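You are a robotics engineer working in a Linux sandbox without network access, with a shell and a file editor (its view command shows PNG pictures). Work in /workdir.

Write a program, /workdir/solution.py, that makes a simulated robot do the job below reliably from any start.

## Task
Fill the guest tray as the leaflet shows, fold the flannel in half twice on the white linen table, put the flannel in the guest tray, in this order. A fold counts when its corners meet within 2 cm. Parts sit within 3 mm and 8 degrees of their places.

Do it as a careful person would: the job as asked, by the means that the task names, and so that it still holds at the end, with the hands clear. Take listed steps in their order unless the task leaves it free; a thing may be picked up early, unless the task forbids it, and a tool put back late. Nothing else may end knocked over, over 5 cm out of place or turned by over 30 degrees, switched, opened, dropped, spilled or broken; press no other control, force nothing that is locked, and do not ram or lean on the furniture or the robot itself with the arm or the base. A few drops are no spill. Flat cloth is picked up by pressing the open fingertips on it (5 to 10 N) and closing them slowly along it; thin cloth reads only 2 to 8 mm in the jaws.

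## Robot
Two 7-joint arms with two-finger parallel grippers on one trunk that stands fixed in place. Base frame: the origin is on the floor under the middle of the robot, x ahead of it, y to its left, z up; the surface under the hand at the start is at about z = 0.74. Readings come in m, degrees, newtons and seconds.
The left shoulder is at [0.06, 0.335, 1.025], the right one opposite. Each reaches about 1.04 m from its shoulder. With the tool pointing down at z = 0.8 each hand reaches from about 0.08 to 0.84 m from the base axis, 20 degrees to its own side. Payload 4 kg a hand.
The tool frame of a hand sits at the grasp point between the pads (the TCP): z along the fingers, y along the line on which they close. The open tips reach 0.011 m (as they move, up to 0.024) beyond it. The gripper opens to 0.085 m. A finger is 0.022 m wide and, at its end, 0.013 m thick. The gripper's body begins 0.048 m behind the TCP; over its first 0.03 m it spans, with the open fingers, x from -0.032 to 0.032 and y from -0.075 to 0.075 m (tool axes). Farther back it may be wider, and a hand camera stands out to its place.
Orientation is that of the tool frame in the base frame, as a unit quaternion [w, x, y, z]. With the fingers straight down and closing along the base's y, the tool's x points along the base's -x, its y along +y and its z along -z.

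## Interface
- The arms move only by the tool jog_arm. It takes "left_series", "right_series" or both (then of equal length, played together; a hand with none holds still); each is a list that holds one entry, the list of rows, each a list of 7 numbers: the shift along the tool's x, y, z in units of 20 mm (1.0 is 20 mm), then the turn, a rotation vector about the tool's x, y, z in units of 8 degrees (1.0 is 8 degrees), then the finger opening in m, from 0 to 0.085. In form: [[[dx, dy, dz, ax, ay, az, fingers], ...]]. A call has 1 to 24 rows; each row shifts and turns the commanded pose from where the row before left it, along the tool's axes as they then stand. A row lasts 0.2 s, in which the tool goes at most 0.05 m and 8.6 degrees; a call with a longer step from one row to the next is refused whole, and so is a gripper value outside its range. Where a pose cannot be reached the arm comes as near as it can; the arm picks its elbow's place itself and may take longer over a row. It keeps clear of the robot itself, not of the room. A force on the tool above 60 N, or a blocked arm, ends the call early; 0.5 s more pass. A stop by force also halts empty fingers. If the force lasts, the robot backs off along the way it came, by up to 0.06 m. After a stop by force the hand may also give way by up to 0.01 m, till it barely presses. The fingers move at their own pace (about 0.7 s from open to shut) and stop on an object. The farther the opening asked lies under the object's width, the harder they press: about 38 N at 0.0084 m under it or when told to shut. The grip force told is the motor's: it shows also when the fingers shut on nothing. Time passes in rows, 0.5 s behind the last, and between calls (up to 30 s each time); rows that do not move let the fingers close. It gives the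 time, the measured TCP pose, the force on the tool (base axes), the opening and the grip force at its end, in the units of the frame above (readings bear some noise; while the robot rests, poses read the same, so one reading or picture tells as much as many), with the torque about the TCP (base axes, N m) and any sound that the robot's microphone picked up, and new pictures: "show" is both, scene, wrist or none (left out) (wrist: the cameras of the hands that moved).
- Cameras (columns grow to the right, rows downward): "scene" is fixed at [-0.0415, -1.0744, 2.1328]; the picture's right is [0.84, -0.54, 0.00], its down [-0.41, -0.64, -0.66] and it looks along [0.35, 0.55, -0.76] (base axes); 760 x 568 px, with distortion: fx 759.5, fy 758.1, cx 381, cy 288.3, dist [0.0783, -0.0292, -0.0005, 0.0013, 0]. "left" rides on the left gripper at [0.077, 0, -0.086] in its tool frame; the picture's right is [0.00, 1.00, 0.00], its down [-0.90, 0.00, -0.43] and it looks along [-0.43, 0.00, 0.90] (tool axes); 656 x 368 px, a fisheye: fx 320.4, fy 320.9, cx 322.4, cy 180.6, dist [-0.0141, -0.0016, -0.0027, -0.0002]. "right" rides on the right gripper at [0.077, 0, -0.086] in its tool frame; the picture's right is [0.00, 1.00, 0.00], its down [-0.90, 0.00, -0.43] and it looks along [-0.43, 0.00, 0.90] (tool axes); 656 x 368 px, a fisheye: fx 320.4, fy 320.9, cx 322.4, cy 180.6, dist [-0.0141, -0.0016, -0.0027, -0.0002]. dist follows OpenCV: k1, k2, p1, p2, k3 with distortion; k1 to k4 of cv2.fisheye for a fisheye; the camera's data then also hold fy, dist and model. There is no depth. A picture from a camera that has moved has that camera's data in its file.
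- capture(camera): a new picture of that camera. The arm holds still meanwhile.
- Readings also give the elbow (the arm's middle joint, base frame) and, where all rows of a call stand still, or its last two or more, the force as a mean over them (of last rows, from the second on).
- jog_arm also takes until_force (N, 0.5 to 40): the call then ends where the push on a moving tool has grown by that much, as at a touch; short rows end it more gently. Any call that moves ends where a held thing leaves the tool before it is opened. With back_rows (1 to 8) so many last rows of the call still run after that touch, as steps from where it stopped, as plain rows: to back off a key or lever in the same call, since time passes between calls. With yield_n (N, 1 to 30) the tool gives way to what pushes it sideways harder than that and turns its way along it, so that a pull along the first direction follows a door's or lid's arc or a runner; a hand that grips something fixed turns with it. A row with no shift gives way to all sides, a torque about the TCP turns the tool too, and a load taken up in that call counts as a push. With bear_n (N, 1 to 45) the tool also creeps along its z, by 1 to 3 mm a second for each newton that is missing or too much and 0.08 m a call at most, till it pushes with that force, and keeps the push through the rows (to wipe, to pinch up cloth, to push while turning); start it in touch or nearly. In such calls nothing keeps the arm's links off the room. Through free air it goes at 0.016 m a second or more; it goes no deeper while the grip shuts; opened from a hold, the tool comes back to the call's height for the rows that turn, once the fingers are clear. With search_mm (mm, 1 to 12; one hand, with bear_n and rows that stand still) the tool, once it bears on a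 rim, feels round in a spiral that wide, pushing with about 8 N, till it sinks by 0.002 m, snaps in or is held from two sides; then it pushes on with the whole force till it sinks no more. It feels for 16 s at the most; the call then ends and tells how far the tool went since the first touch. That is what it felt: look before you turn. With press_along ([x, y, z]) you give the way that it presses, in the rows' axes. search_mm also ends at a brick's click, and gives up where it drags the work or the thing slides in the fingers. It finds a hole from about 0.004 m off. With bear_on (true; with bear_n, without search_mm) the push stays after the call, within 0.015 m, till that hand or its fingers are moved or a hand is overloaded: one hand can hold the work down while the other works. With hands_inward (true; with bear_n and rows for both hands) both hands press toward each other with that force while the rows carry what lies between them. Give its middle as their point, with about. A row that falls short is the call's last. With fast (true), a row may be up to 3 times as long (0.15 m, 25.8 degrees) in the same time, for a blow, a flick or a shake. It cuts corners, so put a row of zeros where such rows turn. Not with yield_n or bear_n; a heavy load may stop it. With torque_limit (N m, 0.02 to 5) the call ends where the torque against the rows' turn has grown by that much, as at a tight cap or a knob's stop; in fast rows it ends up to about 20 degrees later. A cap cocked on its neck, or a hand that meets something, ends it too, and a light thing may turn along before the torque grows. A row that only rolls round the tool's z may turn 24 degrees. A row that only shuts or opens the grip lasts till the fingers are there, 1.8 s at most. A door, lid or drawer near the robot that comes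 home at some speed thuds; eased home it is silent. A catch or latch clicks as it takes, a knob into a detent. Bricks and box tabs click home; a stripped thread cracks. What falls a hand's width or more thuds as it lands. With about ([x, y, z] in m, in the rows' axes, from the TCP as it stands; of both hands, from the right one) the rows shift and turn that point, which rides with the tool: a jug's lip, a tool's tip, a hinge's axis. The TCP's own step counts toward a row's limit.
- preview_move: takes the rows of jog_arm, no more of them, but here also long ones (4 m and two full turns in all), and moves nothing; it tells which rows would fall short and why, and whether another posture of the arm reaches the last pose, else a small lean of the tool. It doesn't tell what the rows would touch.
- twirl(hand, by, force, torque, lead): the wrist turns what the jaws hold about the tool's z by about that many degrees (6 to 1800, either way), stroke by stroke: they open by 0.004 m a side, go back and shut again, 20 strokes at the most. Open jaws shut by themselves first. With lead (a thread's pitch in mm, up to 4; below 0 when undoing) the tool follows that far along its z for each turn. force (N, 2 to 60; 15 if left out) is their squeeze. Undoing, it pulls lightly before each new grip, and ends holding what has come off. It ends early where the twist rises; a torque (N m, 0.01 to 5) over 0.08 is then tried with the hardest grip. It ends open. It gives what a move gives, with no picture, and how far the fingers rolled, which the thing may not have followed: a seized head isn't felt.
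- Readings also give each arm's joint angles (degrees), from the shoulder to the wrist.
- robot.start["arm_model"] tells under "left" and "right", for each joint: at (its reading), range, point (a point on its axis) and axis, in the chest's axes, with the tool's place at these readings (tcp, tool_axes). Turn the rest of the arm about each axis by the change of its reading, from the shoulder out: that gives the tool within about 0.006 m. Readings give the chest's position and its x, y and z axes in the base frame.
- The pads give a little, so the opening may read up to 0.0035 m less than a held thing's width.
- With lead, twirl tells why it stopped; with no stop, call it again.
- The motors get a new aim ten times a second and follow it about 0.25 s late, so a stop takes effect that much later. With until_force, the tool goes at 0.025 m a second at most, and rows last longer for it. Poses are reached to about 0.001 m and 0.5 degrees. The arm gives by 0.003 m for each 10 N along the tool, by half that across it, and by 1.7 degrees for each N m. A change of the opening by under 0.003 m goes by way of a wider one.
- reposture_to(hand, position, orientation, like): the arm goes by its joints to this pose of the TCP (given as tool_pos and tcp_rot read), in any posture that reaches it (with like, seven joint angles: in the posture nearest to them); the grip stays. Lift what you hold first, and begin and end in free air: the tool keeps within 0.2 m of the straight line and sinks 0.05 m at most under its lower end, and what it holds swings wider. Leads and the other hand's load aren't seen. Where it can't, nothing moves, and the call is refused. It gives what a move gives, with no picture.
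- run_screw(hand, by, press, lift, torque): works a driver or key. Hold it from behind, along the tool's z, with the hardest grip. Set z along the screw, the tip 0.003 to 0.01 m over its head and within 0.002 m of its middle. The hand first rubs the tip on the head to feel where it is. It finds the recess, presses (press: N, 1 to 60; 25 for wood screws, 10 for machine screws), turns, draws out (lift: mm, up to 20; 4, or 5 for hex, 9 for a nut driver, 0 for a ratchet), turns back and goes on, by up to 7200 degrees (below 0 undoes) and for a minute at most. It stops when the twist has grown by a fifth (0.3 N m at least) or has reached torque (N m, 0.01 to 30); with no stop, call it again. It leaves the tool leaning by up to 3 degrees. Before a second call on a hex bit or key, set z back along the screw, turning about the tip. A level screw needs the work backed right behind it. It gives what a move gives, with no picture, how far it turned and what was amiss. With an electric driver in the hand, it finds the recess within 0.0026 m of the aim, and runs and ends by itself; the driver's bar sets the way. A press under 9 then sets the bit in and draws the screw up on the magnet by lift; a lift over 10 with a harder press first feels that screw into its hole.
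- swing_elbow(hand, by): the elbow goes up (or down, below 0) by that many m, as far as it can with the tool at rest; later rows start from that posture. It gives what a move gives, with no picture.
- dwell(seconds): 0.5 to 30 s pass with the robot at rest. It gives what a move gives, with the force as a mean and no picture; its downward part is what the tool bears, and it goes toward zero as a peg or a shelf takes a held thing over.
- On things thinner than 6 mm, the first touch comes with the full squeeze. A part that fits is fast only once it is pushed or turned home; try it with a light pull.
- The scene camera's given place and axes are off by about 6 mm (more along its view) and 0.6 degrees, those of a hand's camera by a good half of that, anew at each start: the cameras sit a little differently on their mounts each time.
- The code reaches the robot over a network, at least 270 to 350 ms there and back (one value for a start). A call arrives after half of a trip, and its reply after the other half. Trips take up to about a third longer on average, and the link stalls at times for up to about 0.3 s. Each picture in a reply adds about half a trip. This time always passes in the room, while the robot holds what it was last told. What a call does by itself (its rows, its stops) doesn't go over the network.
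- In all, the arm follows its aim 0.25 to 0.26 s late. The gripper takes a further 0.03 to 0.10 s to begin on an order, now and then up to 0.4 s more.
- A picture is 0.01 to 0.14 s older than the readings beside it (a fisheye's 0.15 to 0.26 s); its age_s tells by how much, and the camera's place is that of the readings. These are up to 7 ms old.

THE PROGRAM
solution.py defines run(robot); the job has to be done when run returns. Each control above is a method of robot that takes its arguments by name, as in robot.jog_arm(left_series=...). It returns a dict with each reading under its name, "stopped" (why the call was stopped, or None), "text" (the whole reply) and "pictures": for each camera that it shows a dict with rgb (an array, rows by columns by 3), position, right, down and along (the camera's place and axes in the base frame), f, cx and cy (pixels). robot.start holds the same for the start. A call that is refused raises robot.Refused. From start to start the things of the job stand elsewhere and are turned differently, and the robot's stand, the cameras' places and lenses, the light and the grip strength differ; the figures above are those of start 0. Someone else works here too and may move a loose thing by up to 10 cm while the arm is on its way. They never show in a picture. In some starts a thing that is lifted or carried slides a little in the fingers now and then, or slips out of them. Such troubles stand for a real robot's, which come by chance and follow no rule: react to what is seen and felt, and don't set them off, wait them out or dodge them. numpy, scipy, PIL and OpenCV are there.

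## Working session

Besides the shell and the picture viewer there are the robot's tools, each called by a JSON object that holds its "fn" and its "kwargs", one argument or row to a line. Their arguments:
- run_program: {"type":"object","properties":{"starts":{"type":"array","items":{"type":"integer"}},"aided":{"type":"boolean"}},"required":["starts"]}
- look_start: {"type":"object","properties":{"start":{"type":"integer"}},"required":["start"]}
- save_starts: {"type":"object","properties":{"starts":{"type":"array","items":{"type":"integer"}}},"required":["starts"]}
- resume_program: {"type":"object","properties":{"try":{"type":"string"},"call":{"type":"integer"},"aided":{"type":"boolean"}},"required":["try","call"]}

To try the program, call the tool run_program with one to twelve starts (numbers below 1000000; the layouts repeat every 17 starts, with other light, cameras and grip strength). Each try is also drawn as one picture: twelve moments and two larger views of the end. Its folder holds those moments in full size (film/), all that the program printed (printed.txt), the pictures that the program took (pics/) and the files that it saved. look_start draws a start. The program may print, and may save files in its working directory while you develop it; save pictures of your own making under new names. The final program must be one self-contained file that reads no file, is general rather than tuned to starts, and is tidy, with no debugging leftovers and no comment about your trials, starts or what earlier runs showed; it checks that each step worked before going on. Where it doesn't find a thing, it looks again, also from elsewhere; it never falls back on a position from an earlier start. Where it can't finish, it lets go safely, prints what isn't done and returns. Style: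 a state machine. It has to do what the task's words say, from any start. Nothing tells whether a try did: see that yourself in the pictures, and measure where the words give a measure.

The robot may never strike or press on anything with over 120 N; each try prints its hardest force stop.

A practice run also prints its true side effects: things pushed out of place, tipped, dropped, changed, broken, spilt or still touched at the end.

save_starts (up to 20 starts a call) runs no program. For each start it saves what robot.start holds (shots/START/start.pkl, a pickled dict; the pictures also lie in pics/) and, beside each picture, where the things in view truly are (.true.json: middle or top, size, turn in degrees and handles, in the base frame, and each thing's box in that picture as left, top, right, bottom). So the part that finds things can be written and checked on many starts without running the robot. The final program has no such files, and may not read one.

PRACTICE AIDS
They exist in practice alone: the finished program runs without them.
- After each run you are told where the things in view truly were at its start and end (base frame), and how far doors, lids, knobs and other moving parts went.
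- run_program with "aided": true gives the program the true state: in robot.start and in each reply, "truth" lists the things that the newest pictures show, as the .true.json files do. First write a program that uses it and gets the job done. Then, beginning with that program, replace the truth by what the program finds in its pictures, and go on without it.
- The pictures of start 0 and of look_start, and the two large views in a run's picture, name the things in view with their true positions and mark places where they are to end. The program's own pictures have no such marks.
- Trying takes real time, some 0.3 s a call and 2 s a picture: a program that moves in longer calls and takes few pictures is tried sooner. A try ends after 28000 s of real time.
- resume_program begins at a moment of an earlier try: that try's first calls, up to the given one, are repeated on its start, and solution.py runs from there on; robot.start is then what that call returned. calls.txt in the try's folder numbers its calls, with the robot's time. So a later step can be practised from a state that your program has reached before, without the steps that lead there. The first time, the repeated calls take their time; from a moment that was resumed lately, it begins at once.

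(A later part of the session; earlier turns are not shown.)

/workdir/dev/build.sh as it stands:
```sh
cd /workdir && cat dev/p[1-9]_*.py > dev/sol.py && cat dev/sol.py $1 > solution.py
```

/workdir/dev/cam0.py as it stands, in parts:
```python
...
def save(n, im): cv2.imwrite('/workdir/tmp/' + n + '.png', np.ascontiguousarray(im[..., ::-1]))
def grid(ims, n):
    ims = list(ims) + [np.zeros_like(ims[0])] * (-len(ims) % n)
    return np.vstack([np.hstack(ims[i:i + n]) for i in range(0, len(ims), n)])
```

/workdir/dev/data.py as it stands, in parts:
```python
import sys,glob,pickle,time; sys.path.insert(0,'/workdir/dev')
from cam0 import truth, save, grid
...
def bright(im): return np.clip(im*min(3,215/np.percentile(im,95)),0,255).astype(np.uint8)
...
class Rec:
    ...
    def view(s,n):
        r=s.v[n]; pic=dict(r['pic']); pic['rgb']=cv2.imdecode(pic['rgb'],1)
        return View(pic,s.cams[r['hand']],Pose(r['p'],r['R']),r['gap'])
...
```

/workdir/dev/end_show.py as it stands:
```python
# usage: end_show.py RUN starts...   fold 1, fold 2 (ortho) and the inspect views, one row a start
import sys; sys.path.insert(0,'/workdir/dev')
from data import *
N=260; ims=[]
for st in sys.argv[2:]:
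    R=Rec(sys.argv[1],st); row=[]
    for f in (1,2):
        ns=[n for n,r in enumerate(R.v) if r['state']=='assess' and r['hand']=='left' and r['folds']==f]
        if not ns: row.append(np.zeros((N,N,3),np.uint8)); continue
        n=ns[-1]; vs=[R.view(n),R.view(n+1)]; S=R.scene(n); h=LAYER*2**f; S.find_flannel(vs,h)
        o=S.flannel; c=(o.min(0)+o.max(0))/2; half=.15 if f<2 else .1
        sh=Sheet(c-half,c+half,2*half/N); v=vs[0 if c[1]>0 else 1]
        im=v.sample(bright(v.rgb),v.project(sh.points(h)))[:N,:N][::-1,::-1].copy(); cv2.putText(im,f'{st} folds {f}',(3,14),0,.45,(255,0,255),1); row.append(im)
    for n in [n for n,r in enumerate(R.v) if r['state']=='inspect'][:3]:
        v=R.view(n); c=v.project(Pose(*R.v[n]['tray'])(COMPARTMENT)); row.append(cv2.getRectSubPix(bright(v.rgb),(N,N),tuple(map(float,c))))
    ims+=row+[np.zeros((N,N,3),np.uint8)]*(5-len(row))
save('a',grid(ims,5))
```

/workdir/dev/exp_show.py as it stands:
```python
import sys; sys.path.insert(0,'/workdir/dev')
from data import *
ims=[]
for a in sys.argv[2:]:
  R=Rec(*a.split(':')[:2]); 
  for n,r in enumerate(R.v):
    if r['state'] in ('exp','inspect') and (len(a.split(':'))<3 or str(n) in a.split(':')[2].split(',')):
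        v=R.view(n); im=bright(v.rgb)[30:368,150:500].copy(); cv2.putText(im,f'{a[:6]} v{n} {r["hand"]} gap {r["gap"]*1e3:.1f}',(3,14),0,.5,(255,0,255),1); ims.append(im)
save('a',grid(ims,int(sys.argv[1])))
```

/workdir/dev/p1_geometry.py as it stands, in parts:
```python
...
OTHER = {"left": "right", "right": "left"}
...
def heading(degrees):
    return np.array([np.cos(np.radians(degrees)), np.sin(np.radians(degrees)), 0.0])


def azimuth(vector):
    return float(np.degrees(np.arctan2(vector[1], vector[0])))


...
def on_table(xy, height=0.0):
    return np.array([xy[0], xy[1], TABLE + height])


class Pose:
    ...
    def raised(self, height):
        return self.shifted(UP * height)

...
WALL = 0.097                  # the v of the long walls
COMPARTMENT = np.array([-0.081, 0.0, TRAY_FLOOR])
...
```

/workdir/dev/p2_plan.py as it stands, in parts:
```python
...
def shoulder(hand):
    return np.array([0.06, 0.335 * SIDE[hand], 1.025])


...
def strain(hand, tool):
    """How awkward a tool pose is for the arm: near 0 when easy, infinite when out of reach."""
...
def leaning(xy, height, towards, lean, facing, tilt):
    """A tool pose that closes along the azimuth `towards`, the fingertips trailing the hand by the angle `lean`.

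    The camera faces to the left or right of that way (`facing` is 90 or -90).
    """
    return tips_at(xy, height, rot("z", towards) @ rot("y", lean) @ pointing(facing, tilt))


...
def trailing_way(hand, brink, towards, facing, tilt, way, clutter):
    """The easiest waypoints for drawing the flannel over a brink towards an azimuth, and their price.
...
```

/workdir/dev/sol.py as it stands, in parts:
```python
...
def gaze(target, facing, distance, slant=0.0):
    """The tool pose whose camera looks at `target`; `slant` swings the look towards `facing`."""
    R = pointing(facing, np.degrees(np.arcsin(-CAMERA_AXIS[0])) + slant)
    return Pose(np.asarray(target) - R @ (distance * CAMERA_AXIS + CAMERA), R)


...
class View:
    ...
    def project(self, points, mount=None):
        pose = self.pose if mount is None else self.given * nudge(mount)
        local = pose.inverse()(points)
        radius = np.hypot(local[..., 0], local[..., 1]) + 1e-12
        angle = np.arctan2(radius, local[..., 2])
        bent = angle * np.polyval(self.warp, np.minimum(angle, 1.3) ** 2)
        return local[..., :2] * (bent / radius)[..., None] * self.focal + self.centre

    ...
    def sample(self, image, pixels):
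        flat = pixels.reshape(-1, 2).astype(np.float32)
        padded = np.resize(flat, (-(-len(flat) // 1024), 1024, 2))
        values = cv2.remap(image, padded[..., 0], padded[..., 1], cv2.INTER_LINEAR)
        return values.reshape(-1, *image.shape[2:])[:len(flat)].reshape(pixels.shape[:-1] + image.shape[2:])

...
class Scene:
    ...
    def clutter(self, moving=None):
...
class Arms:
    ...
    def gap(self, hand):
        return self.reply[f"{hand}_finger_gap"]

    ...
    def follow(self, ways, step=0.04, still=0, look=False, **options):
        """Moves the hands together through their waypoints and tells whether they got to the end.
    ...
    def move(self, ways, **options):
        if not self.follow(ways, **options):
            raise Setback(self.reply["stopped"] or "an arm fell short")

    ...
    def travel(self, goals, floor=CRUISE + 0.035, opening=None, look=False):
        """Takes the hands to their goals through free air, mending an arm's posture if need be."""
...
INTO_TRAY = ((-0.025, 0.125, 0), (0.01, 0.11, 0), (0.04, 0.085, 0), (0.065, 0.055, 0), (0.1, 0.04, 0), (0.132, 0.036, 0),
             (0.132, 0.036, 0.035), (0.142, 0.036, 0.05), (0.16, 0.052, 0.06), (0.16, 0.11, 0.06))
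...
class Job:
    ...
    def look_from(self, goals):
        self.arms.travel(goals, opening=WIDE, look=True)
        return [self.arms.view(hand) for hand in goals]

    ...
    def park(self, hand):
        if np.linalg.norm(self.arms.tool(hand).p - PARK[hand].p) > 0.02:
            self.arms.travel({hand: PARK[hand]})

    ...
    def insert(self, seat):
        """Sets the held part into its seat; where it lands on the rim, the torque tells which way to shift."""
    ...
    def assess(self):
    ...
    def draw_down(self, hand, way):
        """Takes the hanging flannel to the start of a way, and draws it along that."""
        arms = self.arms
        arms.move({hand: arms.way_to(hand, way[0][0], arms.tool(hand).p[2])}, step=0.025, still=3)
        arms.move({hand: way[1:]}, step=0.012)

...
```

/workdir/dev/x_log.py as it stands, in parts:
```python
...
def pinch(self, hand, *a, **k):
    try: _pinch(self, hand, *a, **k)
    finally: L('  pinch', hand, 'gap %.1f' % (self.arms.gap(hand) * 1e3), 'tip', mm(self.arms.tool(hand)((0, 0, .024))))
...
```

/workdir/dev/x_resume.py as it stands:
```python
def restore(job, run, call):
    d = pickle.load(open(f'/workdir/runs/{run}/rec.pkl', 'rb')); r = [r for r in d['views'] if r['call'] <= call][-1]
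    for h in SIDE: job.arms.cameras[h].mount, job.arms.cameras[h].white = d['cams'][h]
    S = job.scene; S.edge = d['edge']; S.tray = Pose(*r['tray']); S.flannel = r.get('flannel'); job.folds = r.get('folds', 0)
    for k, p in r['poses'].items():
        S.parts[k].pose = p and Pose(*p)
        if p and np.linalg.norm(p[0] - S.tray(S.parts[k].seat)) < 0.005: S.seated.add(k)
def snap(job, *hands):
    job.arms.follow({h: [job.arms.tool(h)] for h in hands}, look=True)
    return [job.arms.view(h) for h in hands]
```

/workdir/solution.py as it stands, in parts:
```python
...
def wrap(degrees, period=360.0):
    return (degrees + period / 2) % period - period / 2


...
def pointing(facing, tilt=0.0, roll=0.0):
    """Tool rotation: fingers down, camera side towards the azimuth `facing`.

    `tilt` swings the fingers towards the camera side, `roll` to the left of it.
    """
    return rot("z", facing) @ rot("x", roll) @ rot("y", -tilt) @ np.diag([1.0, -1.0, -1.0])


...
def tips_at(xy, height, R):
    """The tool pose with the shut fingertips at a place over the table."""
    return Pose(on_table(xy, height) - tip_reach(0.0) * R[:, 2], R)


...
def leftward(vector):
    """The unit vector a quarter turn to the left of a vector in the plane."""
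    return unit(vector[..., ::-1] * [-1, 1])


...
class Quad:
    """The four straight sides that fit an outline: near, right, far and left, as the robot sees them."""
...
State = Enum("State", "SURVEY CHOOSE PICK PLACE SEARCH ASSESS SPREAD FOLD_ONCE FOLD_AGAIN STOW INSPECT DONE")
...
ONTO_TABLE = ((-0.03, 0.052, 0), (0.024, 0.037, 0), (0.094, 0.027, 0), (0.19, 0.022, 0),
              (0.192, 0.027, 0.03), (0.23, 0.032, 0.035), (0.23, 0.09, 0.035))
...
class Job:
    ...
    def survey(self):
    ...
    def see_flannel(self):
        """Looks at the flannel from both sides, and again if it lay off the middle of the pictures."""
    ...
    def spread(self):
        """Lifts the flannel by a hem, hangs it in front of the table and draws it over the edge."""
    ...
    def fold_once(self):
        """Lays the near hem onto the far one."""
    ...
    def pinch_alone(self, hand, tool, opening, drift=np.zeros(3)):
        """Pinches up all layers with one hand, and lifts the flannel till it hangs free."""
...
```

View /workdir/tmp/a.png

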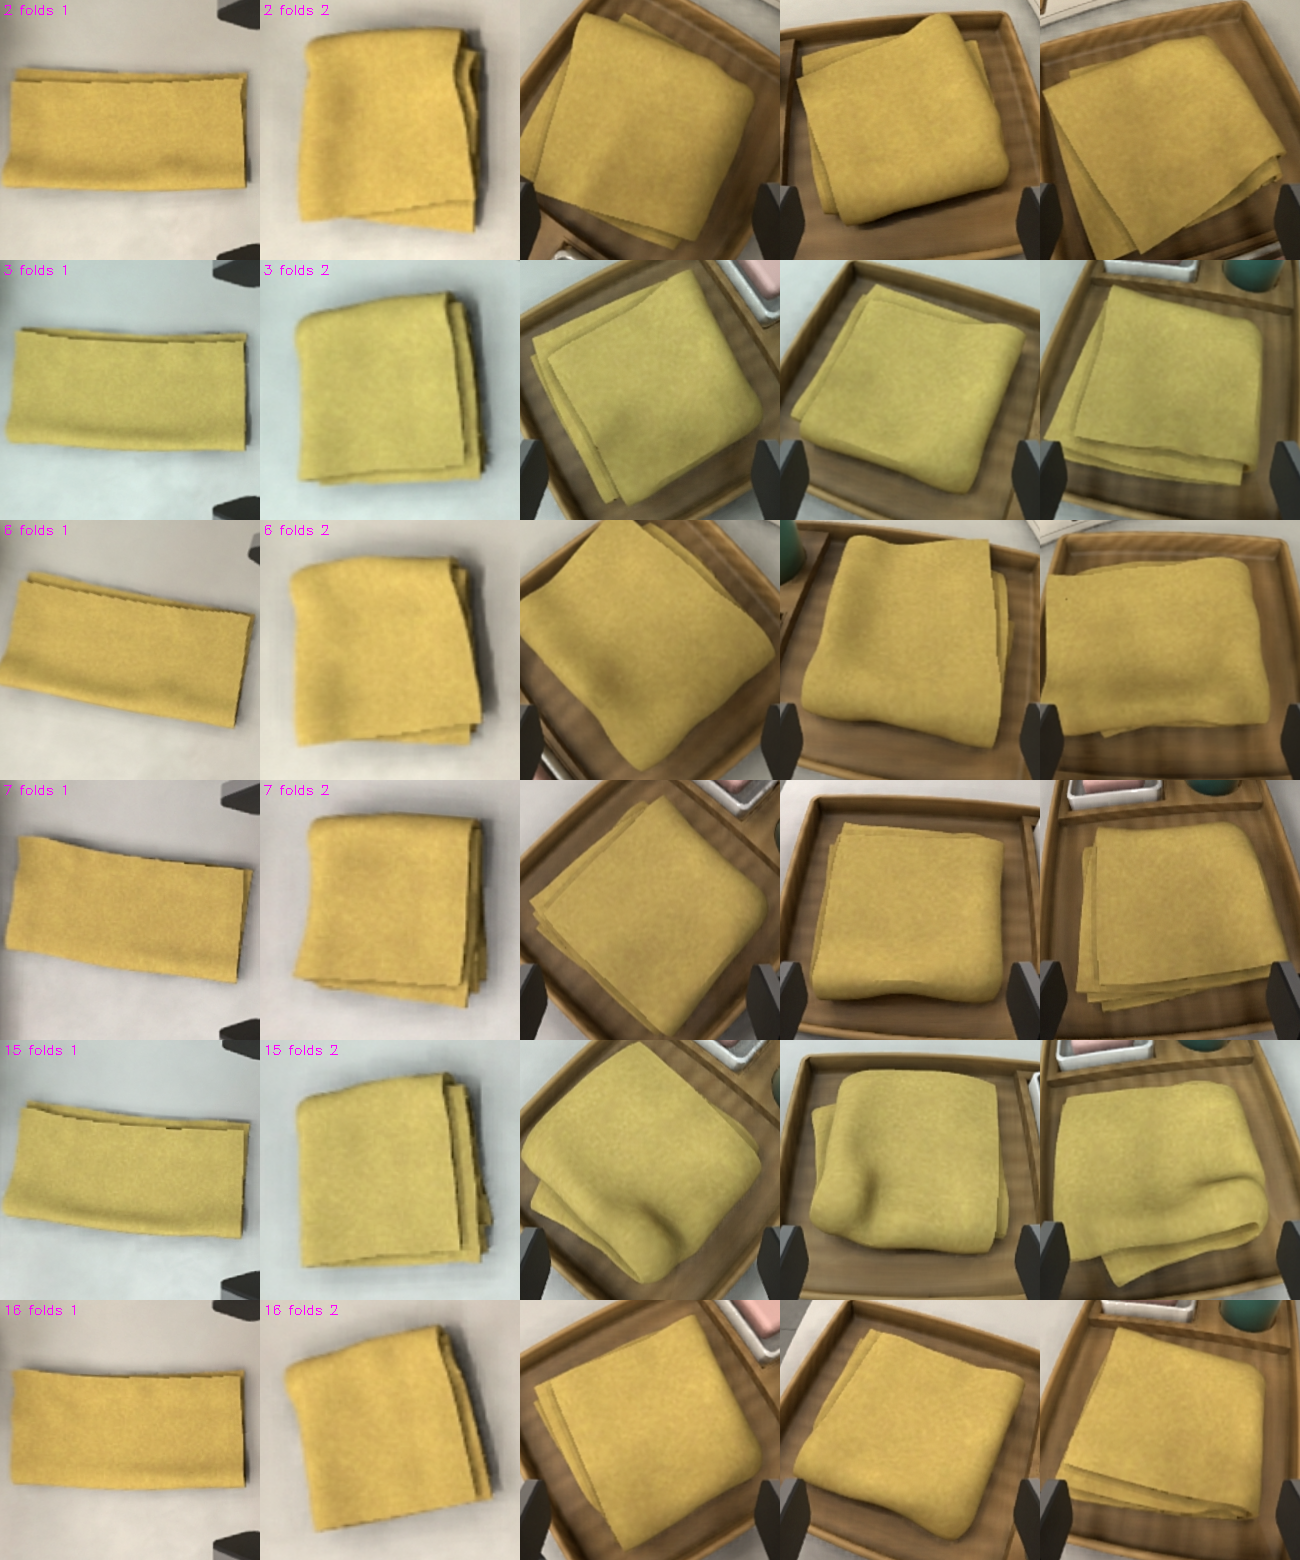

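```bash
cd /workdir
cat > dev/x_try.py <<'E'
def variant():
    n = int(open('/workdir/tmp/variant.txt').read()); open('/workdir/tmp/variant.txt', 'w').write(str(n + 1)); return n
def peek(job, hand, xy, h=.01, looks=((None, 0),), d=.2):
    CUR['state'] = 'exp'; target = on_table(xy, h)
    for facing, slant in looks:
        facing = azimuth(target - shoulder(hand)) if facing is None else facing
        try: job.look_from({hand: gaze(target, facing, d, slant)})
        except Setback as e: print(e)
def end_fold(job, hand, start, far, op=.05, bite=.025, lean=10, over=.002, h=.022):
    arms = job.arms; az = azimuth(far - start); ahead = heading(az)
    facing = min((90, -90), key=lambda f: strain(hand, leaning(start, 0, az, 0, f, 0)))
    at = lambda xy, z, l=0: leaning(xy, z, az, l, facing, 0)
    tool = at(start + (bite - op / 2) * ahead[:2], 0, -lean)
    job.park(OTHER[hand]); arms.travel({hand: tool.raised(0.06)}, opening=op); arms.move({hand: [tool.raised(0.03)]})
    job.pinch(hand, tool, op, 8, op / 2 * ahead); print('gap', arms.gap(hand)); snap(job, hand)
    arms.move({hand: [at(start + s * (far - start), z) for s, z in ((0.13, 0.036), (0.27, 0.074), (0.49, 0.089))]}, step=.02); snap(job, hand)
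    arms.move({hand: [at(start + s * (far - start), z) for s, z in ((0.74, 0.076), (0.88, 0.044))]}, step=.02)
    end = far + over * ahead[:2]
    arms.move({hand: [at(end, h)]}, step=.01); snap(job, hand)
    arms.follow({hand: [(at(end, h), .024)]}, still=1)
    arms.follow({hand: [(at(end + on * ahead[:2], h + up), .036) for on, up in ((.007, 0), (.045, .006), (.045, .05))]}, step=.01)
def regrasp(job, hand, spot, out, op=.07, bite=.045, lean=9):
    arms = job.arms; ahead = heading(out)
    facing = min((90, -90), key=lambda f: strain(hand, leaning(spot, 0, out, lean, f, 0)))
    tool = leaning(spot - (bite - op / 2) * ahead[:2], 0, out, lean, facing, 0)
    job.park(OTHER[hand]); arms.travel({hand: tool.raised(0.08)}, opening=op); arms.move({hand: [tool.raised(0.035)]})
    job.pinch(hand, tool, op, 9, -op / 2 * ahead); print('gap', arms.gap(hand)); snap(job, hand)
    tool = arms.tool(hand); arms.move({hand: [tool.raised(.05), tool.raised(.2)]}, step=.02); snap(job, hand)
    return facing
def into_tray(job, hand, facing):
    scene = job.scene
    way, price = min([trailing_way(hand, scene.tray(COMPARTMENT - [0, side * WALL, 0])[:2], scene.tray.yaw + 90 * side, facing, 0, INTO_TRAY, scene.clutter()) for side in (1, -1)], key=lambda o: o[1])
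    print('way', price); job.draw_down(hand, way)
    peek(job, hand, scene.tray(COMPARTMENT)[:2], .015, ((None, 0), (0, 30), (-90, 25)), .22)
def dev_run(job):
    restore(job, '031_start10', 39); arms = job.arms; scene = job.scene; job.folds = 1; V = variant(); print('variant', V)
    job.assess(); nl, nr, fr, fl = job.quad.corners; CUR['state'] = 'exp'; hand = 'left'
    end_fold(job, hand, (nr + fr) / 2, (nl + fl) / 2)
    scene.flannel = np.array([(nl + fl) / 2 * .75 + (nr + fr) / 2 * .25]); job.folds = 2
    CUR['state'] = 'assess'; job.assess(); quad = job.quad; nl, nr, fr, fl = quad.corners
    peek(job, hand, quad.centre, .01, ((None, 0), (-90, 30)), .22)
    if V == 0: facing = regrasp(job, hand, (nl + fl) / 2, quad.yaw + 90)
    else: facing = regrasp(job, hand, (nl + nr) / 2, quad.yaw + 180)
    into_tray(job, hand, facing)
E
echo 0 > tmp/variant.txt; sh dev/build.sh "dev/x_log.py dev/x_resume.py dev/x_try.py"
```

```text
(no output)
```

{"fn": "resume_program", "kwargs": {
  "try": "031_start10",
  "call": 39,
  "aided": true
}}

```text
start 10: the program ran to its end; ended at 251 s after 32 calls; force stops 0; side effects: none; picture: runs/038_start10/film.png
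truly, at the start (base frame, m): guest tray middle [0.61, -0.04, 0.754], turned -89.0 degrees; guest soap dish middle [0.522, -0.211, 0.753], turned 70.0 degrees; guest soap middle [0.509, -0.37, 0.751], turned -166.0 degrees; rinsing tumbler middle [0.867, -0.32, 0.783], turned -167.0 degrees; cotton pad jar middle [0.567, -0.453, 0.763], turned -130.0 degrees; jar lid middle [0.689, -0.235, 0.755], turned -103.0 degrees; small shampoo bottle middle [0.772, -0.32, 0.78], turned 60.0 degrees; small conditioner bottle middle [0.581, -0.354, 0.78], turned 81.0 degrees; small lotion bottle middle [0.764, -0.406, 0.78], turned -88.0 degrees; flannel middle [0.645, 0.327, 0.756]; white linen table top [0.735, 0.1, 0.74], turned 90.0 degrees; guest tray top [0.529, -0.042, 0.746], turned -89.0 degrees
truly, at the end (base frame, m): guest tray middle [0.61, -0.04, 0.754], turned -89.0 degrees; guest soap dish middle [0.522, -0.211, 0.753], turned 70.0 degrees; guest soap middle [0.509, -0.37, 0.751], turned -166.0 degrees; rinsing tumbler middle [0.867, -0.32, 0.783], turned -167.0 degrees; cotton pad jar middle [0.567, -0.453, 0.763], turned -130.0 degrees; jar lid middle [0.689, -0.235, 0.755], turned -103.0 degrees; small shampoo bottle middle [0.772, -0.32, 0.78], turned 60.0 degrees; small conditioner bottle middle [0.581, -0.354, 0.78], turned 81.0 degrees; small lotion bottle middle [0.764, -0.406, 0.78], turned -88.0 degrees; flannel middle [0.516, -0.062, 0.763]; white linen table top [0.735, 0.1, 0.74], turned 90.0 degrees; guest tray top [0.529, -0.042, 0.746], turned -89.0 degrees; guest tray leaflet middle [0.942, 0.031, 0.873], turned -99.0 degrees
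variant 0
quad 1 [0.639 0.257] [0.268 0.132 0.259 0.132] yaw -0.3 blunt 0.006 ragged 0.004
gap 0.0078
quad 2 [0.644 0.343] [0.132 0.138 0.166 0.134] yaw 4.3 blunt 0.023 ragged 0.018
gap 0.0078
way 0.4399975824528485
```

```bash
cd /workdir; python3 dev/exp_show.py 5 038:10
```

```text
(no output)
```

View /workdir/tmp/a.png

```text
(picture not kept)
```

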